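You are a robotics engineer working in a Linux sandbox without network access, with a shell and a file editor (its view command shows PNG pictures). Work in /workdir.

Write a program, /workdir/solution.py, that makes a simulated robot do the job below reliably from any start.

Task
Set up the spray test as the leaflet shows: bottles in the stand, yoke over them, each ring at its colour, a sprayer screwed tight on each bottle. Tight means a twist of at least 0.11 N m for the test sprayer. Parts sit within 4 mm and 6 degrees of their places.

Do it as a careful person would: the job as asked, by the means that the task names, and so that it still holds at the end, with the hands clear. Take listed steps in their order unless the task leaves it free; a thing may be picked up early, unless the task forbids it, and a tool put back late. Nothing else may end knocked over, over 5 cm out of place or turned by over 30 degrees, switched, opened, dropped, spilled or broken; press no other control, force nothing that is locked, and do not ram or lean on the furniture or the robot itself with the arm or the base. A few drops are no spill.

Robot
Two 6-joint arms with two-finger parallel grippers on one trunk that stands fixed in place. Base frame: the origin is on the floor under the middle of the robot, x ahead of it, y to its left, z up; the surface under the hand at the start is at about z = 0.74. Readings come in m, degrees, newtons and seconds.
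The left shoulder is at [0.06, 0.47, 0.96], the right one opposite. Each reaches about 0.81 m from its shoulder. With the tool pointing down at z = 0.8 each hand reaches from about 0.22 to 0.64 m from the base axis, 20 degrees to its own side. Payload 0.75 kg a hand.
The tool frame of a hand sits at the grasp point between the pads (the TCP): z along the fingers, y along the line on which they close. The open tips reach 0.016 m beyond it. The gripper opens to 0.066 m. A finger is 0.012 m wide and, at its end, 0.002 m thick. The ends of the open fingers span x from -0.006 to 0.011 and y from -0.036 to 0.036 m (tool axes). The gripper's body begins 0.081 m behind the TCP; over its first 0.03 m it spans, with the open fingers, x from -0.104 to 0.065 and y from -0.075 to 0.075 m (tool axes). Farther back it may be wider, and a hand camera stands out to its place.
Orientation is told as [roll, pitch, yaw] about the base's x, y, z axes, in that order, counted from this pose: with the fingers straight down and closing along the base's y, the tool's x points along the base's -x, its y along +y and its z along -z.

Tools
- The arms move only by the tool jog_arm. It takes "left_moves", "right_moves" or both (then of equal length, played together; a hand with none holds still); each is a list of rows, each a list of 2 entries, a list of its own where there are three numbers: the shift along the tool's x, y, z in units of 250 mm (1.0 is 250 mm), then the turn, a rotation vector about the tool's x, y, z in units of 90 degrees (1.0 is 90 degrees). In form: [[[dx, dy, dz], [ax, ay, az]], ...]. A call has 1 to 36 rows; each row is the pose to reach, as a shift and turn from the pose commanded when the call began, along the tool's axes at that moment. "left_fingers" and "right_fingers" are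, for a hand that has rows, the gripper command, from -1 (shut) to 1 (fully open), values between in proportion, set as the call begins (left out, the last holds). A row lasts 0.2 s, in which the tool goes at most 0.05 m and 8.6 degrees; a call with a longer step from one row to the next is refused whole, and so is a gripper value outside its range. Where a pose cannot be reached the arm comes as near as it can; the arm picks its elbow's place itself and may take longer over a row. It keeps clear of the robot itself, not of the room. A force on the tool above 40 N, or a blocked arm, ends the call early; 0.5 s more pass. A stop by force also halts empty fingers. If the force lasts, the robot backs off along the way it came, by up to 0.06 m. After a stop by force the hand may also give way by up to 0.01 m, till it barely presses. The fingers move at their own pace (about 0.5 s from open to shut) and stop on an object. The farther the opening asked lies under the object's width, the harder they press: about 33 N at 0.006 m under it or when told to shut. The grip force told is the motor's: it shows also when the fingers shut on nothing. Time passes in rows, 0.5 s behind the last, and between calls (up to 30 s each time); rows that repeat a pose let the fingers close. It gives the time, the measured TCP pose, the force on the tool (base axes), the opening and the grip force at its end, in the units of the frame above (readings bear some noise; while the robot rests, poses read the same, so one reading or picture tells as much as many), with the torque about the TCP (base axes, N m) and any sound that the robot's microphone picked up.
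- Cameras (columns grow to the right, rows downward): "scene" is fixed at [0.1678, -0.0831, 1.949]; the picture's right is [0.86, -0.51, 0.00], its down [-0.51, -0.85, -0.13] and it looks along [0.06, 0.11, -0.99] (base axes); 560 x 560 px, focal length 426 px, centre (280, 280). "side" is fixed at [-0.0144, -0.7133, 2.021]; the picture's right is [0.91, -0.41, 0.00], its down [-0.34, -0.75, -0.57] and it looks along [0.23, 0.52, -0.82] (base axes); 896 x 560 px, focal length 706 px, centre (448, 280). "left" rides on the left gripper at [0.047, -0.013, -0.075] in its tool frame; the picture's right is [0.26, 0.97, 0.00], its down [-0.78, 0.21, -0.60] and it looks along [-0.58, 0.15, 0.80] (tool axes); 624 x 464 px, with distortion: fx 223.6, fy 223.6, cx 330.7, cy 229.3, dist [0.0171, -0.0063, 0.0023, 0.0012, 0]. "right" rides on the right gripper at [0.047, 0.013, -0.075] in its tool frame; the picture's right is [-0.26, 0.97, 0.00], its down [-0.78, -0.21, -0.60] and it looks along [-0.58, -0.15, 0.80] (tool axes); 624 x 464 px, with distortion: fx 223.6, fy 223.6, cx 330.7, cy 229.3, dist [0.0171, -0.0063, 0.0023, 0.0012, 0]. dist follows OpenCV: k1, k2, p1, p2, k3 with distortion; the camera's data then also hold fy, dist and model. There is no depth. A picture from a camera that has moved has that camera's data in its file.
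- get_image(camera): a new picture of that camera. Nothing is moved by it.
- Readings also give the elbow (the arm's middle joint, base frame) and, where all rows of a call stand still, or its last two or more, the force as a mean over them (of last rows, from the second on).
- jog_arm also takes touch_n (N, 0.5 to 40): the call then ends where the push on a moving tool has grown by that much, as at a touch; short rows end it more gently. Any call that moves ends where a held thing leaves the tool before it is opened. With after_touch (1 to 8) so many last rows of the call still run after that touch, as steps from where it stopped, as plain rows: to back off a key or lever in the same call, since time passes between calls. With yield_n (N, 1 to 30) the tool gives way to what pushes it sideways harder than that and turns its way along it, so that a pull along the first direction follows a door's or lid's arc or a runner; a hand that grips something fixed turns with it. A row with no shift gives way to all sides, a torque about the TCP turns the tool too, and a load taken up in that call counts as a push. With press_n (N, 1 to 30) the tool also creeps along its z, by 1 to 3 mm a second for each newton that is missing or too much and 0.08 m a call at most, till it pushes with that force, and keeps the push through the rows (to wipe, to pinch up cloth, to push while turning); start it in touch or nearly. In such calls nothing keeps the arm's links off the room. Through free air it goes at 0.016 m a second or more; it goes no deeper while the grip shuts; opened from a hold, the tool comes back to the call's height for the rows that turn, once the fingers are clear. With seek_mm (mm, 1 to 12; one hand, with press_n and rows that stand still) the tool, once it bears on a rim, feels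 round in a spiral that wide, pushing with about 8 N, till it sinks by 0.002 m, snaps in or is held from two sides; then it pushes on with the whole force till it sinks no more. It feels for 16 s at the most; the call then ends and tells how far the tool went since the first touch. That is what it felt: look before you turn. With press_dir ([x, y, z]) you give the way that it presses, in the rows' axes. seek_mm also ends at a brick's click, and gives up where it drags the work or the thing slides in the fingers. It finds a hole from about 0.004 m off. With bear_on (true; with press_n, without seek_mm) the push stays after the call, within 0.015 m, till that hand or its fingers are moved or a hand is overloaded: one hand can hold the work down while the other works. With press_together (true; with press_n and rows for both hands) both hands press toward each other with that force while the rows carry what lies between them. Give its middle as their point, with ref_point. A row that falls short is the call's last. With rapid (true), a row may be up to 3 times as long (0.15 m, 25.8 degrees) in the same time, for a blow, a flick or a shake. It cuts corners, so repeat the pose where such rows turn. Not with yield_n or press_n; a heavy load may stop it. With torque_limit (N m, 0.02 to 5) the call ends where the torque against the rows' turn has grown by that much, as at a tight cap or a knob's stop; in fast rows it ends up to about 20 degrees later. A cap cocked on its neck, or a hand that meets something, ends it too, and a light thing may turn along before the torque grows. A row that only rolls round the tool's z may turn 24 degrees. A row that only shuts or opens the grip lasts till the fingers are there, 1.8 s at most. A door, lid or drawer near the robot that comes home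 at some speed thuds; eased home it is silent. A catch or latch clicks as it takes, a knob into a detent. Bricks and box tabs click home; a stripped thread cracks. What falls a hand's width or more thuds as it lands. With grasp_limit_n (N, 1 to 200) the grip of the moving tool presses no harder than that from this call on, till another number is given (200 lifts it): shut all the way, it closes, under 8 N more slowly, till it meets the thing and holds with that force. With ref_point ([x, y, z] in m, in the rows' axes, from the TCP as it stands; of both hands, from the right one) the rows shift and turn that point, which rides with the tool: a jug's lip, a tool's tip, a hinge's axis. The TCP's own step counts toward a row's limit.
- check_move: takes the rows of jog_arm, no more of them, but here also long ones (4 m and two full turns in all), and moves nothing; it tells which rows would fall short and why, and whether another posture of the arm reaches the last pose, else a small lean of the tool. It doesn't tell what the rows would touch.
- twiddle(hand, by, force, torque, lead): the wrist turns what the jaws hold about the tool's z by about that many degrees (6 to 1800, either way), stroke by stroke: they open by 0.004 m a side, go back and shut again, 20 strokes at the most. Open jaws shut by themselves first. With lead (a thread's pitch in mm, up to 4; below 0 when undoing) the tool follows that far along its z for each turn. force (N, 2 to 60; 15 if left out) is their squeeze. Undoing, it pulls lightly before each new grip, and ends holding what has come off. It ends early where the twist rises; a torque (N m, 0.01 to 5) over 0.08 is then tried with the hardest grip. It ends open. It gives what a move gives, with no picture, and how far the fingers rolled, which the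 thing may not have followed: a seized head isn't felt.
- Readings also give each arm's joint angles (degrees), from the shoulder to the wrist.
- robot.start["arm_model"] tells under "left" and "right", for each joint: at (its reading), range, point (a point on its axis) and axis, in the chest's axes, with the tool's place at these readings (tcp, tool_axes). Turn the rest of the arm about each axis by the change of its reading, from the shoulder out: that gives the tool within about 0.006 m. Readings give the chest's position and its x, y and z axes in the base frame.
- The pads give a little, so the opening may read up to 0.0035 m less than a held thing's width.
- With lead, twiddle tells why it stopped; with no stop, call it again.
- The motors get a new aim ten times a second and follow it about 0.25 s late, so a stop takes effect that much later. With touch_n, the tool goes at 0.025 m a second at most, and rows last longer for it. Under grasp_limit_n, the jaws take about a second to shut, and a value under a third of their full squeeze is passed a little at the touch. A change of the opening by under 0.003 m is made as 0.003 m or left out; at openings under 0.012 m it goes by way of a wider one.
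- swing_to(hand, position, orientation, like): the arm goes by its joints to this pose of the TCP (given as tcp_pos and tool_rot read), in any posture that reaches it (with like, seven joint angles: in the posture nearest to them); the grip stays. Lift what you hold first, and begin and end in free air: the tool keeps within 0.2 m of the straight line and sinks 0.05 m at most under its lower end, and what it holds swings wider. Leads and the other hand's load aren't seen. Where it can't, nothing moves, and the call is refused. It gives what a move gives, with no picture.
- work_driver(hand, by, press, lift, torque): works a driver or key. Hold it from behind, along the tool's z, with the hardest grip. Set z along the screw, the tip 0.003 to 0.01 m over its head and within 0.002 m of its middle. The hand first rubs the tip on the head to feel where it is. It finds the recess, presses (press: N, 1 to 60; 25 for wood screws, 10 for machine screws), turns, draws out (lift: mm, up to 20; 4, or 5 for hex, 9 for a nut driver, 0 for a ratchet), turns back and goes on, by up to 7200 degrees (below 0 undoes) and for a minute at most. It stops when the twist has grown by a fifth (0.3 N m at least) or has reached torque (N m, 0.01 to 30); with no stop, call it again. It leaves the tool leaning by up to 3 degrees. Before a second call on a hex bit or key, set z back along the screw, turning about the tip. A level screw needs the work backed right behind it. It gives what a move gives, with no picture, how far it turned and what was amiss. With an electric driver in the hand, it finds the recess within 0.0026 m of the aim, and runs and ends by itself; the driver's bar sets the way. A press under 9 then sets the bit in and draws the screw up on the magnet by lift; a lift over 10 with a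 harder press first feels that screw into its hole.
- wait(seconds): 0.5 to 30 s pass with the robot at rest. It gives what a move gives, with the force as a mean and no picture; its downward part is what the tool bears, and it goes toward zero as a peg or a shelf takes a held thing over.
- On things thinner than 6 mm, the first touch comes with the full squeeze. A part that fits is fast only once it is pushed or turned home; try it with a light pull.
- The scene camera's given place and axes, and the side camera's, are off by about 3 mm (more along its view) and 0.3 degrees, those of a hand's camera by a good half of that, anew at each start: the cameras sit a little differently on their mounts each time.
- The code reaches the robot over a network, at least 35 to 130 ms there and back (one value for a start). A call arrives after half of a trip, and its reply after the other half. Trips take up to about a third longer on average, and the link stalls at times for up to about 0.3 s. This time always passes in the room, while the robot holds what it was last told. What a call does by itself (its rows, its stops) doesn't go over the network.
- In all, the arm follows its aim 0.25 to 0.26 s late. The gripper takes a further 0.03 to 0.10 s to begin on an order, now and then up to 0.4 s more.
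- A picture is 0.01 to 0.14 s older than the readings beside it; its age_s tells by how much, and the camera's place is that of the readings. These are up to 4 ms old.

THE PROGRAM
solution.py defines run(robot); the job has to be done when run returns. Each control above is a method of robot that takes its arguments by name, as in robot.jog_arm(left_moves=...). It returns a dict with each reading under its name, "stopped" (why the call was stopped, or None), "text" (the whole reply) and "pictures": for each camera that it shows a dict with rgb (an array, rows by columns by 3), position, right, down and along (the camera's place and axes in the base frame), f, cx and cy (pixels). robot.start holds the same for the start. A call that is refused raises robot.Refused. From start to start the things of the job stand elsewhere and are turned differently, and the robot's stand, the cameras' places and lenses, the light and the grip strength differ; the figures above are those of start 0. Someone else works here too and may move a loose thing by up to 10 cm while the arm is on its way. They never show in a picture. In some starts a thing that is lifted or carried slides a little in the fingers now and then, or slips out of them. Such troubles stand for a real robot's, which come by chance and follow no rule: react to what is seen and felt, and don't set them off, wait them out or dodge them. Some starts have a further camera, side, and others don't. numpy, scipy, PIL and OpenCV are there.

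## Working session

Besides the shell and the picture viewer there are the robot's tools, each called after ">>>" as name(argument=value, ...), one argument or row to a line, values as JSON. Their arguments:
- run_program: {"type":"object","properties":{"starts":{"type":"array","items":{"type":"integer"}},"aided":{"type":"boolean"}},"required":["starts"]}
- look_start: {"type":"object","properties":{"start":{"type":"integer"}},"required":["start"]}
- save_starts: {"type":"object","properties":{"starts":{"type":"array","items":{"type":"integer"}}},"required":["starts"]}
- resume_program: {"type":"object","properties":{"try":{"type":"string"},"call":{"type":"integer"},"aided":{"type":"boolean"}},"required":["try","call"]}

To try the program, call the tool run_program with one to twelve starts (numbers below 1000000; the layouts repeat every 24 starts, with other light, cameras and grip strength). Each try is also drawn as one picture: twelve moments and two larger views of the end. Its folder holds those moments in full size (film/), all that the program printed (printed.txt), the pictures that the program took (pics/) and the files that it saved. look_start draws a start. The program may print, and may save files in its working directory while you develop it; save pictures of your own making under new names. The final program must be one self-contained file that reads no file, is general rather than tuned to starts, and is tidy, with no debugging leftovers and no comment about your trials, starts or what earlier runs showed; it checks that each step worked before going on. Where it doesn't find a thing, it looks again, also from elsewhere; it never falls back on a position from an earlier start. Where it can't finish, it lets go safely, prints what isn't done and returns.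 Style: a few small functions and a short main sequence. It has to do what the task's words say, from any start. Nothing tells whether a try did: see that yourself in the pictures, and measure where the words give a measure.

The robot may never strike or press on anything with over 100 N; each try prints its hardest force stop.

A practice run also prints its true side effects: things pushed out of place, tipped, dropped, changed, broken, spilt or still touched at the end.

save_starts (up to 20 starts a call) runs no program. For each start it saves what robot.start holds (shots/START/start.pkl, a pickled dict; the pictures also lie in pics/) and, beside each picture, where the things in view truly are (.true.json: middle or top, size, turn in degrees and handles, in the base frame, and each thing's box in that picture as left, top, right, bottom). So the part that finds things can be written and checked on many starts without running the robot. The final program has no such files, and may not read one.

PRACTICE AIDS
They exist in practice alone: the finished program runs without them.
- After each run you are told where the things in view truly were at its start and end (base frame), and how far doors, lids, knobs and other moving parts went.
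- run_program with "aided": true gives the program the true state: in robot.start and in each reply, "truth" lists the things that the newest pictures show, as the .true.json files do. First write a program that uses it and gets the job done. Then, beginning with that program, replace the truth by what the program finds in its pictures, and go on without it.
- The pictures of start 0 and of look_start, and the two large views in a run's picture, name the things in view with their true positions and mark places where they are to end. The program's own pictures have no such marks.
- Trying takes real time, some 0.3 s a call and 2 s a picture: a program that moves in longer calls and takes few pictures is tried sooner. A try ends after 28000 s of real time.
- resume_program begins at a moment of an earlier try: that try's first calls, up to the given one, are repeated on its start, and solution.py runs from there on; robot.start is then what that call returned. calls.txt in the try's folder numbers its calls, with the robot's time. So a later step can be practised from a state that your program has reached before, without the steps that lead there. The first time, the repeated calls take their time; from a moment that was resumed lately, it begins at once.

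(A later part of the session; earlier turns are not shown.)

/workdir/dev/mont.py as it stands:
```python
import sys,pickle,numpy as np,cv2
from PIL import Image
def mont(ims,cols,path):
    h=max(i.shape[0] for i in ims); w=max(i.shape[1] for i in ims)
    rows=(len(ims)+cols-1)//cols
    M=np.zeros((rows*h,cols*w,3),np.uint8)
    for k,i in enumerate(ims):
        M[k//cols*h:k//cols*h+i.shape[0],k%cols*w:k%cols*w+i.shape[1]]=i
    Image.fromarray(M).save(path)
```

>>> run_program(
  starts=[0,1,2,3,4,5,6,7,8,9,10,11],
  aided=true,
)

```text
start 0: the program ran to its end; ended at 5 s after 4 calls; force stops 0; side effects: none; picture: runs/005_start0/film.png
truly, at the start (base frame, m): neck yoke middle [0.543, 0.369, 0.76], turned -83.0 degrees; square test bottle middle [0.407, 0.558, 0.797], turned 69.0 degrees; blue lane ring middle [0.262, -0.268, 0.745], turned 11.0 degrees; square test bottle middle [0.396, 0.468, 0.797], turned -125.0 degrees; red lane ring middle [0.254, -0.092, 0.745], turned -78.0 degrees; square test bottle middle [0.292, 0.379, 0.797], turned 176.0 degrees; green lane ring middle [0.279, -0.402, 0.745], turned -151.0 degrees; square test bottle middle [0.315, 0.261, 0.797], turned -98.0 degrees; yellow lane ring middle [0.247, -0.189, 0.745], turned -94.0 degrees; test sprayer middle [0.31, -0.095, 0.757], turned 37.0 degrees; test sprayer middle [0.357, -0.133, 0.775], turned -119.0 degrees; test sprayer middle [0.413, -0.253, 0.837], turned -90.0 degrees; test sprayer middle [0.294, -0.303, 0.757], turned 28.0 degrees; leaflet middle [0.653, 0.016, 0.873], turned -87.0 degrees
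truly, at the end (base frame, m): neck yoke middle [0.543, 0.369, 0.76], turned -83.0 degrees; square test bottle middle [0.407, 0.558, 0.797], turned 69.0 degrees; blue lane ring middle [0.262, -0.268, 0.745], turned 11.0 degrees; square test bottle middle [0.396, 0.468, 0.797], turned -125.0 degrees; red lane ring middle [0.254, -0.092, 0.745], turned -78.0 degrees; square test bottle middle [0.292, 0.379, 0.797], turned 176.0 degrees; green lane ring middle [0.279, -0.402, 0.745], turned -151.0 degrees; square test bottle middle [0.315, 0.261, 0.797], turned -98.0 degrees; yellow lane ring middle [0.247, -0.189, 0.745], turned -94.0 degrees; test sprayer middle [0.31, -0.095, 0.757], turned 37.0 degrees; test sprayer middle [0.357, -0.133, 0.775], turned -119.0 degrees; test sprayer middle [0.413, -0.253, 0.837], turned -90.0 degrees; test sprayer middle [0.294, -0.303, 0.757], turned 28.0 degrees
1798189618.0100195 1798189624.4884217

start 1: the program ran to its end; ended at 5 s after 4 calls; force stops 0; side effects: none; picture: runs/005_start1/film.png
truly, at the start (base frame, m): neck yoke middle [0.526, 0.31, 0.76], turned 7.0 degrees; square test bottle middle [0.259, 0.47, 0.797], turned -88.0 degrees; blue lane ring middle [0.253, -0.375, 0.745], turned 126.0 degrees; square test bottle middle [0.295, 0.398, 0.797], turned -40.0 degrees; red lane ring middle [0.273, -0.197, 0.745], turned -145.0 degrees; square test bottle middle [0.296, 0.235, 0.797], turned -58.0 degrees; green lane ring middle [0.334, -0.451, 0.745], turned -24.0 degrees; square test bottle middle [0.28, 0.135, 0.797], turned 30.0 degrees; yellow lane ring middle [0.28, -0.267, 0.745], turned 175.0 degrees; test sprayer middle [0.463, -0.146, 0.755], turned 75.0 degrees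; test sprayer middle [0.507, -0.28, 0.757], turned -63.0 degrees; test sprayer middle [0.413, -0.353, 0.837], turned -90.0 degrees; test sprayer middle [0.413, -0.409, 0.837], turned -90.0 degrees; leaflet middle [0.698, -0.025, 0.873], turned -87.0 degrees
truly, at the end (base frame, m): neck yoke middle [0.526, 0.31, 0.76], turned 7.0 degrees; square test bottle middle [0.259, 0.47, 0.797], turned -88.0 degrees; blue lane ring middle [0.253, -0.375, 0.745], turned 126.0 degrees; square test bottle middle [0.295, 0.398, 0.797], turned -40.0 degrees; red lane ring middle [0.273, -0.197, 0.745], turned -145.0 degrees; square test bottle middle [0.296, 0.235, 0.797], turned -58.0 degrees; green lane ring middle [0.334, -0.451, 0.745], turned -24.0 degrees; square test bottle middle [0.28, 0.135, 0.797], turned 30.0 degrees; yellow lane ring middle [0.28, -0.267, 0.745], turned 175.0 degrees; test sprayer middle [0.463, -0.146, 0.755], turned 75.0 degrees; test sprayer middle [0.507, -0.28, 0.757], turned -63.0 degrees; test sprayer middle [0.413, -0.353, 0.837], turned -90.0 degrees; test sprayer middle [0.413, -0.409, 0.837], turned -90.0 degrees
1798189664.2082968 1798189670.9530027

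start 2: the program ran to its end; ended at 5 s after 4 calls; force stops 0; side effects: none; picture: runs/005_start2/film.png
truly, at the start (base frame, m): neck yoke middle [0.501, 0.356, 0.76], turned -179.0 degrees; square test bottle middle [0.234, 0.49, 0.797], turned 128.0 degrees; blue lane ring middle [0.237, -0.334, 0.745], turned -61.0 degrees; square test bottle middle [0.264, 0.409, 0.797], turned -100.0 degrees; red lane ring middle [0.295, -0.229, 0.745], turned 92.0 degrees; square test bottle middle [0.32, 0.309, 0.797], turned -55.0 degrees; green lane ring middle [0.241, -0.5, 0.745], turned -59.0 degrees; square test bottle middle [0.242, 0.199, 0.797], turned -71.0 degrees; yellow lane ring middle [0.222, -0.191, 0.745], turned 53.0 degrees; test sprayer middle [0.245, -0.21, 0.757], turned 54.0 degrees; test sprayer middle [0.449, -0.266, 0.754], turned 0.0 degrees; test sprayer middle [0.363, -0.303, 0.837], turned -90.0 degrees; test sprayer middle [0.247, -0.404, 0.756], turned -42.0 degrees; leaflet middle [0.664, 0.01, 0.873], turned -97.0 degrees
truly, at the end (base frame, m): neck yoke middle [0.501, 0.356, 0.76], turned -179.0 degrees; square test bottle middle [0.234, 0.49, 0.797], turned 128.0 degrees; blue lane ring middle [0.237, -0.334, 0.745], turned -61.0 degrees; square test bottle middle [0.264, 0.409, 0.797], turned -100.0 degrees; red lane ring middle [0.295, -0.229, 0.745], turned 92.0 degrees; square test bottle middle [0.32, 0.309, 0.797], turned -55.0 degrees; green lane ring middle [0.241, -0.5, 0.745], turned -59.0 degrees; square test bottle middle [0.242, 0.199, 0.797], turned -71.0 degrees; yellow lane ring middle [0.222, -0.191, 0.745], turned 53.0 degrees; test sprayer middle [0.245, -0.21, 0.757], turned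 54.0 degrees; test sprayer middle [0.449, -0.266, 0.754], turned 0.0 degrees; test sprayer middle [0.363, -0.303, 0.837], turned -90.0 degrees; test sprayer middle [0.247, -0.404, 0.756], turned -42.0 degrees
1798189619.767759 1798189627.958059

start 3: the program ran to its end; ended at 5 s after 4 calls; force stops 0; side effects: none; picture: runs/005_start3/film.png
truly, at the start (base frame, m): neck yoke middle [0.484, 0.244, 0.76], turned -92.0 degrees; square test bottle middle [0.465, 0.483, 0.797], turned -37.0 degrees; blue lane ring middle [0.348, -0.334, 0.745], turned -45.0 degrees; square test bottle middle [0.323, 0.411, 0.797], turned -38.0 degrees; red lane ring middle [0.246, -0.18, 0.745], turned 128.0 degrees; square test bottle middle [0.34, 0.307, 0.797], turned 16.0 degrees; green lane ring middle [0.263, -0.372, 0.745], turned 27.0 degrees; square test bottle middle [0.319, 0.138, 0.797], turned 79.0 degrees; yellow lane ring middle [0.282, -0.294, 0.745], turned -96.0 degrees; test sprayer middle [0.382, -0.172, 0.756], turned -79.0 degrees; test sprayer middle [0.413, -0.297, 0.837], turned -90.0 degrees; test sprayer middle [0.518, -0.303, 0.755], turned 73.0 degrees; test sprayer middle [0.493, -0.376, 0.758], turned -71.0 degrees; leaflet middle [0.696, 0.05, 0.873], turned -93.0 degrees
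truly, at the end (base frame, m): neck yoke middle [0.484, 0.244, 0.76], turned -92.0 degrees; square test bottle middle [0.465, 0.483, 0.797], turned -37.0 degrees; blue lane ring middle [0.348, -0.334, 0.745], turned -45.0 degrees; square test bottle middle [0.323, 0.411, 0.797], turned -38.0 degrees; red lane ring middle [0.246, -0.18, 0.745], turned 128.0 degrees; square test bottle middle [0.34, 0.307, 0.797], turned 16.0 degrees; green lane ring middle [0.263, -0.372, 0.745], turned 27.0 degrees; square test bottle middle [0.319, 0.138, 0.797], turned 79.0 degrees; yellow lane ring middle [0.282, -0.294, 0.745], turned -96.0 degrees; test sprayer middle [0.382, -0.172, 0.756], turned -79.0 degrees; test sprayer middle [0.413, -0.297, 0.837], turned -90.0 degrees; test sprayer middle [0.518, -0.303, 0.755], turned 73.0 degrees; test sprayer middle [0.493, -0.376, 0.758], turned -71.0 degrees
1798189625.326379 1798189632.2614143

start 4: the program ran to its end; ended at 5 s after 4 calls; force stops 0; side effects: none; picture: runs/005_start4/film.png
truly, at the start (base frame, m): neck yoke middle [0.502, 0.365, 0.76], turned -90.0 degrees; square test bottle middle [0.394, 0.558, 0.797], turned -140.0 degrees; blue lane ring middle [0.345, -0.171, 0.745], turned -68.0 degrees; square test bottle middle [0.35, 0.459, 0.797], turned -59.0 degrees; red lane ring middle [0.293, -0.061, 0.745], turned -162.0 degrees; square test bottle middle [0.334, 0.34, 0.797], turned -114.0 degrees; green lane ring middle [0.35, -0.442, 0.745], turned -97.0 degrees; square test bottle middle [0.313, 0.257, 0.797], turned -68.0 degrees; yellow lane ring middle [0.282, -0.247, 0.745], turned -74.0 degrees; test sprayer middle [0.531, -0.068, 0.761], turned -85.0 degrees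; test sprayer middle [0.292, -0.212, 0.769], turned -11.0 degrees; test sprayer middle [0.472, -0.256, 0.769], turned 33.0 degrees; test sprayer middle [0.361, -0.349, 0.757], turned 76.0 degrees; leaflet middle [0.758, 0.152, 0.873], turned -98.0 degrees
truly, at the end (base frame, m): neck yoke middle [0.502, 0.365, 0.76], turned -90.0 degrees; square test bottle middle [0.394, 0.558, 0.797], turned -140.0 degrees; blue lane ring middle [0.345, -0.171, 0.745], turned -68.0 degrees; square test bottle middle [0.35, 0.459, 0.797], turned -59.0 degrees; red lane ring middle [0.293, -0.061, 0.745], turned -162.0 degrees; square test bottle middle [0.334, 0.34, 0.797], turned -114.0 degrees; green lane ring middle [0.35, -0.442, 0.745], turned -97.0 degrees; square test bottle middle [0.313, 0.257, 0.797], turned -68.0 degrees; yellow lane ring middle [0.282, -0.247, 0.745], turned -74.0 degrees; test sprayer middle [0.531, -0.068, 0.761], turned -85.0 degrees; test sprayer middle [0.292, -0.212, 0.769], turned -11.0 degrees; test sprayer middle [0.472, -0.256, 0.769], turned 33.0 degrees; test sprayer middle [0.361, -0.349, 0.757], turned 76.0 degrees
1798189695.3819199 1798189701.3474095

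start 5: the program ran to its end; ended at 5 s after 4 calls; force stops 0; side effects: none; picture: runs/005_start5/film.png
truly, at the start (base frame, m): neck yoke middle [0.551, 0.223, 0.76], turned -94.0 degrees; square test bottle middle [0.456, 0.411, 0.797], turned -85.0 degrees; blue lane ring middle [0.364, -0.455, 0.745], turned -90.0 degrees; square test bottle middle [0.38, 0.216, 0.797], turned -112.0 degrees; red lane ring middle [0.353, -0.199, 0.745], turned -54.0 degrees; square test bottle middle [0.357, 0.129, 0.797], turned 69.0 degrees; green lane ring middle [0.398, -0.512, 0.745], turned -98.0 degrees; square test bottle middle [0.363, 0.044, 0.797], turned 75.0 degrees; yellow lane ring middle [0.399, -0.349, 0.745], turned -58.0 degrees; test sprayer middle [0.534, -0.291, 0.757], turned -63.0 degrees; test sprayer middle [0.421, -0.357, 0.774], turned -149.0 degrees; test sprayer middle [0.513, -0.453, 0.837], turned -90.0 degrees; test sprayer middle [0.467, -0.543, 0.754], turned -171.0 degrees
truly, at the end (base frame, m): neck yoke middle [0.551, 0.223, 0.76], turned -94.0 degrees; square test bottle middle [0.456, 0.411, 0.797], turned -85.0 degrees; blue lane ring middle [0.364, -0.455, 0.745], turned -90.0 degrees; square test bottle middle [0.38, 0.216, 0.797], turned -112.0 degrees; red lane ring middle [0.353, -0.199, 0.745], turned -54.0 degrees; square test bottle middle [0.357, 0.129, 0.797], turned 69.0 degrees; green lane ring middle [0.398, -0.512, 0.745], turned -98.0 degrees; square test bottle middle [0.363, 0.044, 0.797], turned 75.0 degrees; yellow lane ring middle [0.399, -0.349, 0.745], turned -58.0 degrees; test sprayer middle [0.534, -0.291, 0.757], turned -63.0 degrees; test sprayer middle [0.421, -0.357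, 0.774], turned -149.0 degrees; test sprayer middle [0.513, -0.453, 0.837], turned -90.0 degrees; test sprayer middle [0.467, -0.543, 0.754], turned -171.0 degrees
1798189630.5642283 1798189638.0588257

start 6: the program ran to its end; ended at 5 s after 4 calls; force stops 0; side effects: none; picture: runs/005_start6/film.png
truly, at the start (base frame, m): neck yoke middle [0.42, 0.31, 0.76], turned -94.0 degrees; square test bottle middle [0.374, 0.501, 0.797], turned 23.0 degrees; blue lane ring middle [0.27, -0.374, 0.745], turned 18.0 degrees; square test bottle middle [0.266, 0.428, 0.797], turned 111.0 degrees; red lane ring middle [0.322, -0.241, 0.745], turned 177.0 degrees; square test bottle middle [0.283, 0.279, 0.797], turned -51.0 degrees; green lane ring middle [0.25, -0.472, 0.745], turned 81.0 degrees; square test bottle middle [0.278, 0.154, 0.797], turned -77.0 degrees; yellow lane ring middle [0.35, -0.368, 0.745], turned 12.0 degrees; test sprayer middle [0.413, -0.241, 0.837], turned -90.0 degrees; test sprayer middle [0.478, -0.282, 0.754], turned 9.0 degrees; test sprayer middle [0.516, -0.383, 0.754], turned 3.0 degrees; test sprayer middle [0.477, -0.499, 0.757], turned -168.0 degrees
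truly, at the end (base frame, m): neck yoke middle [0.42, 0.31, 0.76], turned -94.0 degrees; square test bottle middle [0.374, 0.501, 0.797], turned 23.0 degrees; blue lane ring middle [0.27, -0.374, 0.745], turned 18.0 degrees; square test bottle middle [0.266, 0.428, 0.797], turned 111.0 degrees; red lane ring middle [0.322, -0.241, 0.745], turned 177.0 degrees; square test bottle middle [0.283, 0.279, 0.797], turned -51.0 degrees; green lane ring middle [0.25, -0.472, 0.745], turned 81.0 degrees; square test bottle middle [0.278, 0.154, 0.797], turned -77.0 degrees; yellow lane ring middle [0.35, -0.368, 0.745], turned 12.0 degrees; test sprayer middle [0.413, -0.241, 0.837], turned -90.0 degrees; test sprayer middle [0.478, -0.282, 0.754], turned 9.0 degrees; test sprayer middle [0.516, -0.383, 0.754], turned 3.0 degrees; test sprayer middle [0.477, -0.499, 0.757], turned -168.0 degrees
1798189698.7956288 1798189704.8258655

start 7: the program ran to its end; ended at 5 s after 4 calls; force stops 0; side effects: none; picture: runs/005_start7/film.png
truly, at the start (base frame, m): neck yoke middle [0.49, 0.33, 0.76], turned -90.0 degrees; square test bottle middle [0.302, 0.462, 0.797], turned -100.0 degrees; blue lane ring middle [0.31, -0.299, 0.745], turned 168.0 degrees; square test bottle middle [0.335, 0.377, 0.797], turned -91.0 degrees; red lane ring middle [0.312, -0.108, 0.745], turned -62.0 degrees; square test bottle middle [0.366, 0.31, 0.797], turned 177.0 degrees; green lane ring middle [0.398, -0.374, 0.745], turned -13.0 degrees; square test bottle middle [0.306, 0.236, 0.797], turned -17.0 degrees; yellow lane ring middle [0.412, -0.254, 0.745], turned 15.0 degrees; test sprayer middle [0.421, -0.141, 0.757], turned 25.0 degrees; test sprayer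 middle [0.558, -0.172, 0.753], turned -21.0 degrees; test sprayer middle [0.463, -0.303, 0.837], turned -90.0 degrees; test sprayer middle [0.565, -0.384, 0.757], turned 117.0 degrees
truly, at the end (base frame, m): neck yoke middle [0.49, 0.33, 0.76], turned -90.0 degrees; square test bottle middle [0.302, 0.462, 0.797], turned -100.0 degrees; blue lane ring middle [0.31, -0.299, 0.745], turned 168.0 degrees; square test bottle middle [0.335, 0.377, 0.797], turned -91.0 degrees; red lane ring middle [0.312, -0.108, 0.745], turned -62.0 degrees; square test bottle middle [0.366, 0.31, 0.797], turned 177.0 degrees; green lane ring middle [0.398, -0.374, 0.745], turned -13.0 degrees; square test bottle middle [0.306, 0.236, 0.797], turned -17.0 degrees; yellow lane ring middle [0.412, -0.254, 0.745], turned 15.0 degrees; test sprayer middle [0.421, -0.141, 0.757], turned 25.0 degrees; test sprayer middle [0.558, -0.172, 0.753], turned -21.0 degrees; test sprayer middle [0.463, -0.303, 0.837], turned -90.0 degrees; test sprayer middle [0.565, -0.384, 0.757], turned 117.0 degrees
1798189656.203597 1798189663.7172506

start 8: the program ran to its end; ended at 5 s after 4 calls; force stops 0; side effects: none; picture: runs/005_start8/film.png
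truly, at the start (base frame, m): neck yoke middle [0.456, 0.257, 0.76], turned -94.0 degrees; square test bottle middle [0.383, 0.462, 0.797], turned -67.0 degrees; blue lane ring middle [0.253, -0.374, 0.745], turned -22.0 degrees; square test bottle middle [0.262, 0.33, 0.797], turned -31.0 degrees; red lane ring middle [0.251, -0.082, 0.745], turned -49.0 degrees; square test bottle middle [0.312, 0.179, 0.797], turned -125.0 degrees; green lane ring middle [0.309, -0.459, 0.745], turned 74.0 degrees; square test bottle middle [0.26, 0.085, 0.797], turned -125.0 degrees; yellow lane ring middle [0.309, -0.205, 0.745], turned 126.0 degrees; test sprayer middle [0.437, -0.182, 0.756], turned 50.0 degrees; test sprayer middle [0.473, -0.285, 0.754], turned 15.0 degrees; test sprayer middle [0.534, -0.374, 0.755], turned -67.0 degrees; test sprayer middle [0.411, -0.469, 0.757], turned -9.0 degrees
truly, at the end (base frame, m): neck yoke middle [0.456, 0.257, 0.76], turned -94.0 degrees; square test bottle middle [0.383, 0.462, 0.797], turned -67.0 degrees; blue lane ring middle [0.253, -0.374, 0.745], turned -22.0 degrees; square test bottle middle [0.262, 0.33, 0.797], turned -31.0 degrees; red lane ring middle [0.251, -0.082, 0.745], turned -49.0 degrees; square test bottle middle [0.312, 0.179, 0.797], turned -125.0 degrees; green lane ring middle [0.309, -0.459, 0.745], turned 74.0 degrees; square test bottle middle [0.26, 0.085, 0.797], turned -125.0 degrees; yellow lane ring middle [0.309, -0.205, 0.745], turned 126.0 degrees; test sprayer middle [0.437, -0.182, 0.756], turned 50.0 degrees; test sprayer middle [0.473, -0.285, 0.754], turned 15.0 degrees; test sprayer middle [0.534, -0.374, 0.755], turned -67.0 degrees; test sprayer middle [0.411, -0.469, 0.757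], turned -9.0 degrees
1798189659.604284 1798189667.0680115

start 9: the program ran to its end; ended at 5 s after 4 calls; force stops 0; side effects: none; picture: runs/005_start9/film.png
truly, at the start (base frame, m): neck yoke middle [0.445, 0.327, 0.76], turned -96.0 degrees; square test bottle middle [0.355, 0.538, 0.797], turned -4.0 degrees; blue lane ring middle [0.262, -0.277, 0.745], turned -71.0 degrees; square test bottle middle [0.257, 0.374, 0.797], turned 176.0 degrees; red lane ring middle [0.256, -0.108, 0.745], turned -117.0 degrees; square test bottle middle [0.298, 0.303, 0.797], turned -94.0 degrees; green lane ring middle [0.313, -0.422, 0.745], turned -84.0 degrees; square test bottle middle [0.261, 0.228, 0.797], turned 180.0 degrees; yellow lane ring middle [0.335, -0.247, 0.745], turned -62.0 degrees; test sprayer middle [0.413, -0.138, 0.765], turned -161.0 degrees; test sprayer middle [0.512, -0.255, 0.754], turned 0.0 degrees; test sprayer middle [0.413, -0.303, 0.837], turned -90.0 degrees; test sprayer middle [0.43, -0.395, 0.771], turned 11.0 degrees
truly, at the end (base frame, m): neck yoke middle [0.445, 0.327, 0.76], turned -96.0 degrees; square test bottle middle [0.355, 0.538, 0.797], turned -4.0 degrees; blue lane ring middle [0.262, -0.277, 0.745], turned -71.0 degrees; square test bottle middle [0.257, 0.374, 0.797], turned 176.0 degrees; red lane ring middle [0.256, -0.108, 0.745], turned -117.0 degrees; square test bottle middle [0.298, 0.303, 0.797], turned -94.0 degrees; green lane ring middle [0.313, -0.422, 0.745], turned -84.0 degrees; square test bottle middle [0.261, 0.228, 0.797], turned 180.0 degrees; yellow lane ring middle [0.335, -0.247, 0.745], turned -62.0 degrees; test sprayer middle [0.413, -0.138,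 0.765], turned -161.0 degrees; test sprayer middle [0.512, -0.255, 0.754], turned 0.0 degrees; test sprayer middle [0.413, -0.303, 0.837], turned -90.0 degrees; test sprayer middle [0.43, -0.395, 0.771], turned 11.0 degrees
1798189694.4240422 1798189700.5878003

start 10: the program ran to its end; ended at 5 s after 4 calls; force stops 0; side effects: none; picture: runs/005_start10/film.png
truly, at the start (base frame, m): neck yoke middle [0.444, 0.425, 0.76], turned -81.0 degrees; square test bottle middle [0.298, 0.53, 0.797], turned -72.0 degrees; blue lane ring middle [0.26, -0.285, 0.745], turned -62.0 degrees; square test bottle middle [0.281, 0.442, 0.797], turned -64.0 degrees; red lane ring middle [0.31, -0.09, 0.745], turned -56.0 degrees; square test bottle middle [0.326, 0.254, 0.797], turned -89.0 degrees; green lane ring middle [0.343, -0.403, 0.745], turned -148.0 degrees; square test bottle middle [0.257, 0.246, 0.797], turned -158.0 degrees; yellow lane ring middle [0.304, -0.188, 0.745], turned -77.0 degrees; test sprayer middle [0.498, -0.166, 0.757], turned 65.0 degrees; test sprayer middle [0.413, -0.197, 0.837], turned -90.0 degrees; test sprayer middle [0.413, -0.253, 0.837], turned -90.0 degrees; test sprayer middle [0.494, -0.348, 0.757], turned -111.0 degrees; leaflet middle [0.669, 0.08, 0.873], turned -90.0 degrees
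truly, at the end (base frame, m): neck yoke middle [0.444, 0.425, 0.76], turned -81.0 degrees; square test bottle middle [0.298, 0.53, 0.797], turned -72.0 degrees; blue lane ring middle [0.26, -0.285, 0.745], turned -62.0 degrees; square test bottle middle [0.281, 0.442, 0.797], turned -64.0 degrees; red lane ring middle [0.31, -0.09, 0.745], turned -56.0 degrees; square test bottle middle [0.326, 0.254, 0.797], turned -89.0 degrees; green lane ring middle [0.343, -0.403, 0.745], turned -148.0 degrees; square test bottle middle [0.257, 0.246, 0.797], turned -158.0 degrees; yellow lane ring middle [0.304, -0.188, 0.745], turned -77.0 degrees; test sprayer middle [0.498, -0.166, 0.757], turned 65.0 degrees; test sprayer middle [0.413, -0.197, 0.837], turned -90.0 degrees; test sprayer middle [0.413, -0.253, 0.837], turned -90.0 degrees; test sprayer middle [0.494, -0.348, 0.757], turned -111.0 degrees
1798189700.894363 1798189706.1580982

start 11: the program ran to its end; ended at 5 s after 4 calls; force stops 0; side effects: none; picture: runs/005_start11/film.png
truly, at the start (base frame, m): neck yoke middle [0.561, 0.456, 0.76], turned 176.0 degrees; square test bottle middle [0.288, 0.612, 0.797], turned -88.0 degrees; blue lane ring middle [0.282, -0.258, 0.745], turned 52.0 degrees; square test bottle middle [0.344, 0.504, 0.797], turned -121.0 degrees; red lane ring middle [0.265, -0.017, 0.745], turned -154.0 degrees; square test bottle middle [0.265, 0.312, 0.797], turned -66.0 degrees; green lane ring middle [0.326, -0.36, 0.745], turned 71.0 degrees; square test bottle middle [0.352, 0.401, 0.797], turned -12.0 degrees; yellow lane ring middle [0.268, -0.142, 0.745], turned -12.0 degrees; test sprayer middle [0.413, -0.091, 0.837], turned -90.0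 degrees; test sprayer middle [0.413, -0.147, 0.837], turned -90.0 degrees; test sprayer middle [0.543, -0.237, 0.757], turned 166.0 degrees; test sprayer middle [0.457, -0.35, 0.757], turned 22.0 degrees; leaflet middle [0.616, 0.074, 0.873], turned -98.0 degrees
truly, at the end (base frame, m): neck yoke middle [0.561, 0.456, 0.76], turned 176.0 degrees; square test bottle middle [0.288, 0.612, 0.797], turned -88.0 degrees; blue lane ring middle [0.282, -0.258, 0.745], turned 52.0 degrees; square test bottle middle [0.344, 0.504, 0.797], turned -121.0 degrees; red lane ring middle [0.265, -0.017, 0.745], turned -154.0 degrees; square test bottle middle [0.265, 0.312, 0.797], turned -66.0 degrees; green lane ring middle [0.326, -0.36, 0.745], turned 71.0 degrees; square test bottle middle [0.352, 0.401, 0.797], turned -12.0 degrees; yellow lane ring middle [0.268, -0.142, 0.745], turned -12.0 degrees; test sprayer middle [0.413, -0.091, 0.837], turned -90.0 degrees; test sprayer middle [0.413, -0.147, 0.837], turned -90.0 degrees; test sprayer middle [0.543, -0.237, 0.757], turned 166.0 degrees; test sprayer middle [0.457, -0.35, 0.757], turned 22.0 degrees
1798189658.276176 1798189665.8227396
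```

```bash
cd /workdir; cat runs/*/printed.txt | grep '^1[0-9]\{9\}'
```

```text
1798189618.0100195 1798189624.4884217
1798189664.2082968 1798189670.9530027
1798189700.894363 1798189706.1580982
1798189658.276176 1798189665.8227396
1798189619.767759 1798189627.958059
1798189625.326379 1798189632.2614143
1798189695.3819199 1798189701.3474095
1798189630.5642283 1798189638.0588257
1798189698.7956288 1798189704.8258655
1798189656.203597 1798189663.7172506
1798189659.604284 1798189667.0680115
1798189694.4240422 1798189700.5878003
```

```bash
cd /workdir; cat > dev/geo.py <<'E'
import numpy as np, cv2, pickle
from PIL import Image
def project(p,X):
    X=np.asarray(X,float)
    R=np.array([p['right'],p['down'],p['along']])
    c=(X-np.array(p['position']))@R.T
    x=c[...,0]/c[...,2]; y=c[...,1]/c[...,2]
    if 'dist' in p:
        k1,k2,p1,p2,k3=p['dist']; r2=x*x+y*y; k=1+k1*r2+k2*r2*r2
        x,y=x*k+2*p1*x*y+p2*(r2+2*x*x), y*k+p1*(r2+2*y*y)+2*p2*x*y
    return np.stack([p['f']*x+p['cx'],p['f']*y+p['cy']],-1)
def ortho(p,z,x0,x1,y0,y1,res):
    xs=np.arange(x1,x0,-res); ys=np.arange(y1,y0,-res)
    X,Y=np.meshgrid(xs,ys,indexing='ij')
    uv=project(p,np.stack([X,Y,np.full_like(X,z)],-1)).astype(np.float32)-0.5
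    return cv2.remap(p['rgb'],uv[...,0],uv[...,1],cv2.INTER_CUBIC)
E
python3 - <<'E'
import sys; sys.path.insert(0,'dev')
from mont import *; from geo import *
ims=[]
for s in range(24):
    if s<12: p=pickle.load(open(f'runs/005_start{s}/log.pkl','rb'))[2]['pictures']['scene']
    else: p=pickle.load(open(f'shots/{s}/start.pkl','rb'))['pictures']['scene']
    im=ortho(p,0.77,0.15,0.75,-0.65,0.3,0.002).copy()
    for x in np.arange(0.2,0.75,0.1): r=int((0.75-x)/0.002); im[r,::3]=(255,0,0)
    for y in np.arange(-0.6,0.3,0.1): c=int(round((0.3-y)/0.002)); im[::3,c]=(255,0,0) if abs(y)>0.01 else (0,255,255)
    cv2.circle(im,(int((0.3+0.47)/0.002),int((0.75-0.06)/0.002)),int(0.59/0.002),(0,255,0),1)
    cv2.circle(im,(int((0.3-0.47)/0.002),int((0.75-0.06)/0.002)),int(0.59/0.002),(0,0,255),1)
    cv2.putText(im,str(s),(5,25),0,0.8,(255,255,0),2)
    ims.append(im)
mont(ims,4,'tmp/a.png')
E
```

```text
(no output)
```

View /workdir/tmp/a.png

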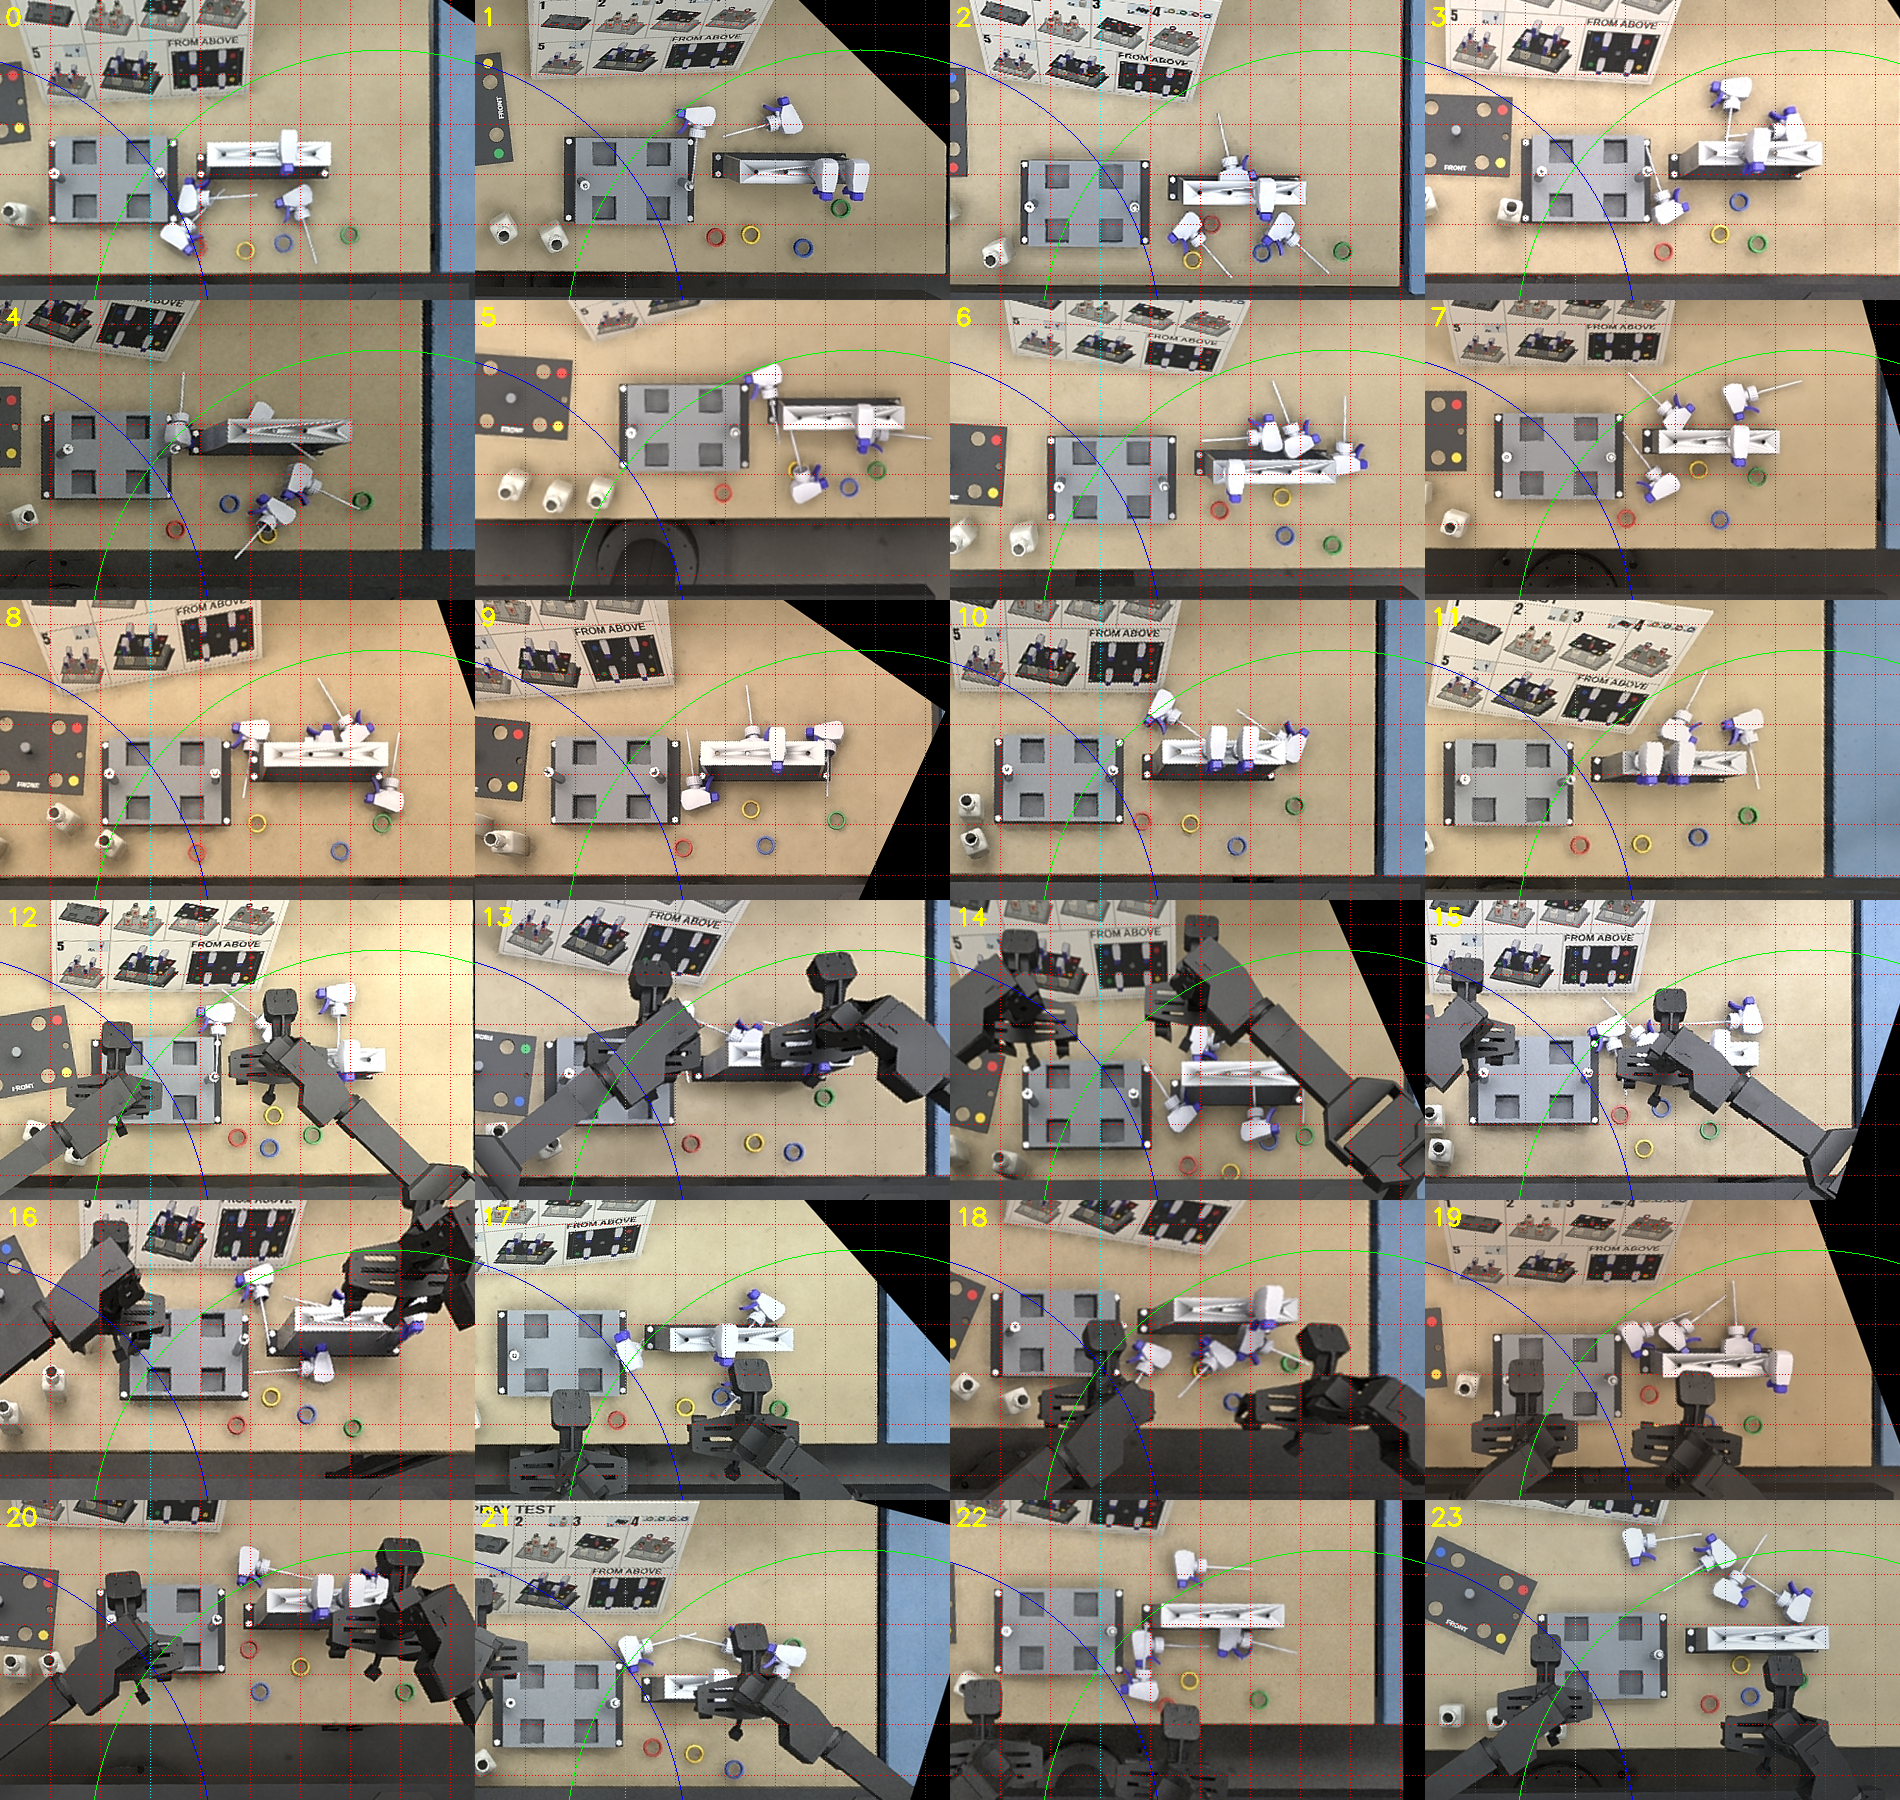

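```bash
cd /workdir; cat > dev/kin.py <<'E'
import numpy as np
from scipy.spatial.transform import Rotation as Rot
R0=np.diag([-1.,1,-1])
MIR=np.diag([1.,-1,1,1])
SH=np.array([0.06,-0.47,0.96]); L1=0.30585; A1=np.radians(11.227); L2=0.3; L3=0.1997
LIM=np.radians([[-175,175],[-104,70],[2,178],[-175,175],[-105,126],[-175,175]])
def rx(a): c,s=np.cos(a),np.sin(a); return np.array([[1,0,0],[0,c,-s],[0,s,c]])
def ry(a): c,s=np.cos(a),np.sin(a); return np.array([[c,0,s],[0,1,0],[-s,0,c]])
def rz(a): c,s=np.cos(a),np.sin(a); return np.array([[c,-s,0],[s,c,0],[0,0,1]])
def T(R=np.eye(3),p=(0,0,0)):
    M=np.eye(4); M[:3,:3]=R; M[:3,3]=p; return M
def inv(M): return T(M[:3,:3].T,-M[:3,:3].T@M[:3,3])
def rpy(p,e): return T(Rot.from_euler('xyz',e,degrees=True).as_matrix()@R0,p)
def torpy(M): return Rot.from_matrix(M[:3,:3]@R0).as_euler('xyz',degrees=True)
RT=np.array([[0,0,1.],[0,1,0],[-1,0,0]])
def fk(h,q):
    Rw=rz(q[0]); Ra=Rw@ry(q[1]); e=SH+Ra@np.array([L1*np.sin(A1),0,L1*np.cos(A1)])
    Rf=Ra@ry(q[2]-np.pi/2); w=e+Rf[:,0]*L2
    R=Rf@rx(q[3])@ry(q[4])@rx(q[5])
    M=T(R@RT,w+R[:,0]*L3)
    return MIR@M@MIR if h=='left' else M
def ik(h,M,near=None):
    if h=='left': M=MIR@M@MIR
    R=M[:3,:3]@RT.T; w=M[:3,3]-R[:,0]*L3-SH
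    q1=np.arctan2(w[1],w[0]); r=np.hypot(w[0],w[1]); d=np.linalg.norm(w)
    c=(d*d-L1*L1-L2*L2)/(2*L1*L2)
    if abs(c)>1: return None
    b=np.arccos(c); q3=b+A1
    q2=np.arctan2(r,w[2])-np.arctan2(L2*np.sin(b),L1+L2*np.cos(b))-A1
    W=(rz(q1)@ry(q2+q3-np.pi/2)).T@R
    q5=np.arccos(np.clip(W[0,0],-1,1)); q4=np.arctan2(W[1,0],-W[2,0]); q6=np.arctan2(W[0,1],W[0,2])
    q=np.array([q1,q2,q3,q4,q5,q6])
    if near is not None:
        wr=lambda a:(a+np.pi)%(2*np.pi)-np.pi
        alt=np.array([q1,q2,q3,wr(q4+np.pi),-q5,wr(q6+np.pi)])
        if np.abs(alt-near).sum()<np.abs(q-near).sum(): q=alt
    return q
def joints(r,h): return np.radians(np.delete(r[h+'_joint angles'],2))
def tcp(r,h): return rpy(r[h+'_tcp_pos'],r[h+'_tool_rot'])
def campose(p): return T(np.array([p['right'],p['down'],p['along']]).T,p['position'])
def diff(A,B):
    return (B[:3,3]-A[:3,3]), Rot.from_matrix(B[:3,:3]@A[:3,:3].T).as_rotvec(degrees=True)
E
python3 - <<'E'
import sys,pickle; sys.path.insert(0,'dev')
from kin import *
np.set_printoptions(precision=4,suppress=True,linewidth=150)
L=pickle.load(open('runs/004_start6/log.pkl','rb'))
for i,r in enumerate(L):
    if 'clock' in r:
        for h in ('left','right'):
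            q=joints(r,h); M=tcp(r,h)
            print(h,*diff(fk(h,q),M),np.degrees(ik(h,M)-q).round(2))
        last=r
    else:
        for c,p in r['pictures'].items():
            if c!='scene': print((inv(tcp(last,c))@campose(p))[:3].ravel())
for s in range(6):
    r=pickle.load(open(f'shots/{s}/start.pkl','rb'))
    for c in ('left','right'): print((inv(tcp(r,c))@campose(r['pictures'][c]))[:3].ravel(),r['pictures'][c]['cx'],r['pictures'][c]['dist'])
E
```

```text
left [-0.     -0.0002  0.0001] [-0.0158 -0.1033 -0.0042] [ 0.06 -0.06  0.03 -0.01 -0.07  0.06]
right [ 0.0001 -0.0003 -0.0002] [-0.1252 -0.0088 -0.0489] [ 0.01  0.02  0.01 -0.09  0.06  0.03]
left [ 0.0004  0.0001 -0.    ] [ 0.0543 -0.1248  0.1086] [ 0.02 -0.01  0.01 -0.09 -0.1   0.12]
right [ 0.0001 -0.0001  0.0001] [ 0.0434 -0.1307 -0.0698] [-0.06 -0.06  0.04  0.06 -0.1   0.01]
left [0.0003 0.     0.0004] [ 0.0033 -0.097   0.0379] [ 0.01  0.18 -0.43 -0.08  0.19  0.02]
right [-0.0001 -0.0001 -0.0005] [-0.027   0.1126 -0.0064] [ 0.01  0.03  0.07 -0.04  0.    0.02]
[ 0.2556 -0.7758 -0.577   0.0471  0.9668  0.2055  0.1519 -0.0134  0.0008 -0.5967  0.8025 -0.076 ]
left [-0.0003  0.0001 -0.0001] [0.0245 0.0122 0.0372] [ 0.02 -0.52  1.04 -0.01 -0.5   0.06]
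right [ 0.     -0.0001 -0.0001] [-0.0409  0.0136 -0.0063] [ 0.01  0.01  0.01 -0.04 -0.01  0.01]
[ 0.2563 -0.7729 -0.5803  0.0467  0.9666  0.2077  0.1502 -0.0138  0.0045 -0.5994  0.8004 -0.0774]
left [0.0005 0.0003 0.0004] [-0.0729 -0.1257  0.1357] [-0.04 -0.76  1.42 -0.05 -0.8   0.08]
right [ 0.     -0.     -0.0002] [-0.0409  0.0136 -0.0063] [ 0.03  0.01  0.03 -0.04 -0.03  0.03]
[ 0.255  -0.7757 -0.5773  0.0471  0.967   0.2044  0.1526 -0.0133 -0.0003 -0.5972  0.8021 -0.0762]
left [0.0004 0.0002 0.0002] [-0.0729 -0.1257  0.1357] [-0.03 -0.89  1.73 -0.05 -0.97  0.1 ]
right [-0.0001 -0.     -0.0003] [-0.0409  0.0136 -0.0063] [ 0.03 -0.01  0.07 -0.04 -0.05  0.03]
[ 0.2549 -0.7758 -0.5772  0.047   0.967   0.2042  0.1527 -0.0133 -0.0006 -0.5972  0.8022 -0.0762]
left [-0.0001 -0.0003 -0.0003] [ 0.0121 -0.0325 -0.0224] [ 0.06  0.01  0.05 -0.01 -0.09  0.03]
right [-0.0002 -0.     -0.0004] [-0.0409  0.0136 -0.0063] [ 0.03 -0.03  0.1  -0.04 -0.06  0.03]
[ 0.2545 -0.7773 -0.5755  0.0471  0.967   0.2041  0.152  -0.0123 -0.0009 -0.5952  0.8036 -0.0758]
left [ 0.0002 -0.0006 -0.0001] [ 0.0361 -0.1135  0.062 ] [ 0.07  0.02 -0.05 -0.01 -0.09  0.14]
right [-0.0002 -0.0003 -0.0002] [-0.0047  0.0802 -0.0716] [-0.05  0.    0.06  0.02  0.01  0.02]
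[-0.2565 -0.7753 -0.5771  0.0468  0.9666 -0.2058 -0.1531  0.0126 -0.0001 -0.5971  0.8022 -0.0757]
left [ 0.     -0.0005  0.    ] [ 0.0361 -0.1135  0.062 ] [ 0.07 -0.03  0.01 -0.01 -0.1   0.14]
right [0.     0.0003 0.0002] [ 0.0556 -0.162  -0.0552] [ 0.03 -0.1   0.11  0.01 -0.17  0.08]
[-0.2564 -0.775  -0.5777  0.0473  0.9666 -0.2052 -0.1535  0.0121  0.0005 -0.5977  0.8017 -0.0755]
[ 0.2561 -0.7758 -0.5766  0.0472  0.9667  0.2049  0.1536 -0.0123 -0.001  -0.5968  0.8024 -0.0759] 330.7 [ 0.0171 -0.0063  0.0023  0.0012  0.    ]
[-0.2576 -0.7752 -0.5769  0.0474  0.9662 -0.2072 -0.153   0.0124 -0.0008 -0.5969  0.8024 -0.0756] 330.7 [ 0.0171 -0.0063  0.0023  0.0012  0.    ]
[ 0.2557 -0.7751 -0.5778  0.0478  0.9668  0.2044  0.1536 -0.0122 -0.001  -0.5978  0.8016 -0.076 ] 330.7 [ 0.0171 -0.0063  0.0023  0.0012  0.    ]
[-0.2564 -0.7746 -0.5782  0.0471  0.9665 -0.2068 -0.1515  0.0124 -0.0023 -0.5977  0.8018 -0.0758] 330.7 [ 0.0171 -0.0063  0.0023  0.0012  0.    ]
[ 0.2565 -0.7754 -0.5771  0.0463  0.9666  0.2057  0.153  -0.0129  0.0001 -0.597   0.8022 -0.0759] 330.7 [ 0.0171 -0.0063  0.0023  0.0012  0.    ]
[-0.2559 -0.7758 -0.5768  0.0474  0.9667 -0.2056 -0.1522  0.012  -0.0004 -0.5965  0.8025 -0.0755] 330.7 [ 0.0171 -0.0063  0.0023  0.0012  0.    ]
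[ 0.2571 -0.7746 -0.5777  0.0466  0.9664  0.2078  0.1516 -0.0122  0.0026 -0.5973  0.802  -0.076 ] 330.7 [ 0.0171 -0.0063  0.0023  0.0012  0.    ]
[-0.2549 -0.7751 -0.5782  0.0471  0.967  -0.2029 -0.1541  0.0122  0.0021 -0.5985  0.8012 -0.0754] 330.7 [ 0.0171 -0.0063  0.0023  0.0012  0.    ]
[ 0.2551 -0.7762 -0.5766  0.0468  0.9669  0.2042  0.153  -0.0129 -0.0011 -0.5966  0.8026 -0.0757] 330.7 [ 0.0171 -0.0063  0.0023  0.0012  0.    ]
[-0.2562 -0.7752 -0.5774  0.0472  0.9666 -0.2057 -0.1527  0.0121 -0.0004 -0.5972  0.802  -0.0757] 330.7 [ 0.0171 -0.0063  0.0023  0.0012  0.    ]
[ 0.2571 -0.7761 -0.5758  0.0475  0.9663  0.2061  0.1537 -0.0125 -0.0006 -0.596   0.803  -0.0755] 330.7 [ 0.0171 -0.0063  0.0023  0.0012  0.    ]
[-0.254  -0.7756 -0.5779  0.0476  0.9672 -0.2041 -0.1511  0.0124 -0.0008 -0.5973  0.802  -0.0755] 330.7 [ 0.0171 -0.0063  0.0023  0.0012  0.    ]
```

```bash
cd /workdir; cat > dev/bot0.py <<'E'
import numpy as np, pickle, time
from kin import *
class Bot:
    def __init__(s,robot):
        s.robot=robot; s.r=robot.start; s.log=[]
        s.C={h:tcp(s.r,h) for h in('left','right')}
    def swing(s,h,M):
        s.r=s.robot.swing_to(hand=h,position=M[:3,3].tolist(),orientation=torpy(M).tolist())
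        s.C[h]=M.copy(); s.log.append(dict(kind='swing',h=h,C=M.copy(),r=s.r))
    def rows(s,h,Ms,**kw):
        out=[]
        for M in Ms:
            D=inv(s.C[h])@M
            out.append([(D[:3,3]/0.25).tolist(),(Rot.from_matrix(D[:3,:3]).as_rotvec(degrees=True)/90).tolist()])
        s.r=s.robot.jog_arm(**{h+'_moves':out},**kw); s.C[h]=Ms[-1].copy()
        s.log.append(dict(kind='jog',h=h,C=Ms[-1].copy(),r=s.r,kw=kw))
        if s.r['stopped'] or 'out of reach' in s.r['text']: print('STOP',s.r['stopped'],[l for l in s.r['text'].split('\n') if 'reach' in l])
        return s.r
    def line(s,h,M,step=0.04,turn=8,hold=0,**kw):
        A=s.C[h]; dp,w=diff(A,M)
        n=int(max(np.linalg.norm(dp)/step,np.linalg.norm(w)/turn))+1
        Ms=[T(Rot.from_rotvec(w*k/n,degrees=True).as_matrix()@A[:3,:3],A[:3,3]+dp*k/n) for k in range(1,n+1)]+[M]*hold
        for i in range(0,len(Ms),36): s.rows(h,Ms[i:i+36],**kw)
        return s.r
    def jmove(s,h,M,hold=0,**kw):
        q0=ik(h,s.C[h],joints(s.r,h)); q1=ik(h,M,q0); n=1
        while True:
            Ms=[fk(h,q0+(q1-q0)*k/n) for k in range(n+1)]
            if all(np.linalg.norm(diff(a,b)[0])<0.045 and np.linalg.norm(diff(a,b)[1])<8.3 for a,b in zip(Ms,Ms[1:])): break
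            n+=1
        Ms=Ms[1:]+[M]*hold
        for i in range(0,len(Ms),36): s.rows(h,Ms[i:i+36],**kw)
    def grip(s,h,v,**kw): return s.rows(h,[s.C[h]],**{h+'_fingers':v},**kw)
    def pic(s,c):
        q=s.robot.get_image(camera=c); s.log.append(dict(kind='pic',c=c,p=q['pictures'][c],r=s.r,C=dict(s.C),truth=q.get('truth'))); return q['pictures'][c]
    def save(s): pickle.dump(s.log,open('log.pkl','wb'))
E
cat > solution.py <<'E'
import sys; sys.path.insert(0,'/workdir/dev')
from bot0 import *
def run(robot):
    b=Bot(robot); rng=np.random.default_rng(1)
    park={'left':rpy([0.15,0.72,1.1],[0,0,60]),'right':rpy([0.15,-0.72,1.1],[0,0,-60])}
    for h,sg in(('left',1),('right',-1)):
        b.swing(h,rpy([0.3,0.4*sg,1.1],[0,0,0])); b.jmove(h,park[h])
    b.pic('scene'); b.pic('side')
    S=np.array([0.39,0.03,0.77])
    for h,sg in(('left',1),('right',-1)):
        b.jmove(h,rpy([0.3,0.3*sg,1.1],[0,0,0]))
        n=0
        while n<45:
            p=np.array([rng.uniform(0.2,0.46),sg*rng.uniform(-0.08,0.3),rng.uniform(0.94,1.06)])
            az=np.arctan2(p[1]-0.47*sg,p[0]-0.06)
            R=rz(az+rng.uniform(-.8,.8))@ry(-rng.uniform(-0.5,1.0))@rz(rng.uniform(-1.7,1.7))@R0
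            M=T(R,p); q=ik(h,M)
            if q is None or q[2]<np.radians(28) or (q<LIM[:,0]+.1).any() or (q>LIM[:,1]-.1).any() or abs(q[3])>1.2 or q[4]<0.4: continue
            d=R.T@(S-p)-[0.047,0,-0.076]; d/=np.linalg.norm(d)
            if d@np.array([-0.15,0,0.99])<0.93: continue
            if (M@[-0.13,0,-0.1,1])[2]<0.95 or (M@[-0.13,0,-0.1,1])[0]>0.53: continue
            b.jmove(h,M,hold=1); b.pic(h); n+=1
        b.jmove(h,rpy([0.3,0.3*sg,1.1],[0,0,0])); b.jmove(h,park[h])
    b.save()
E
```

```text
(no output)
```

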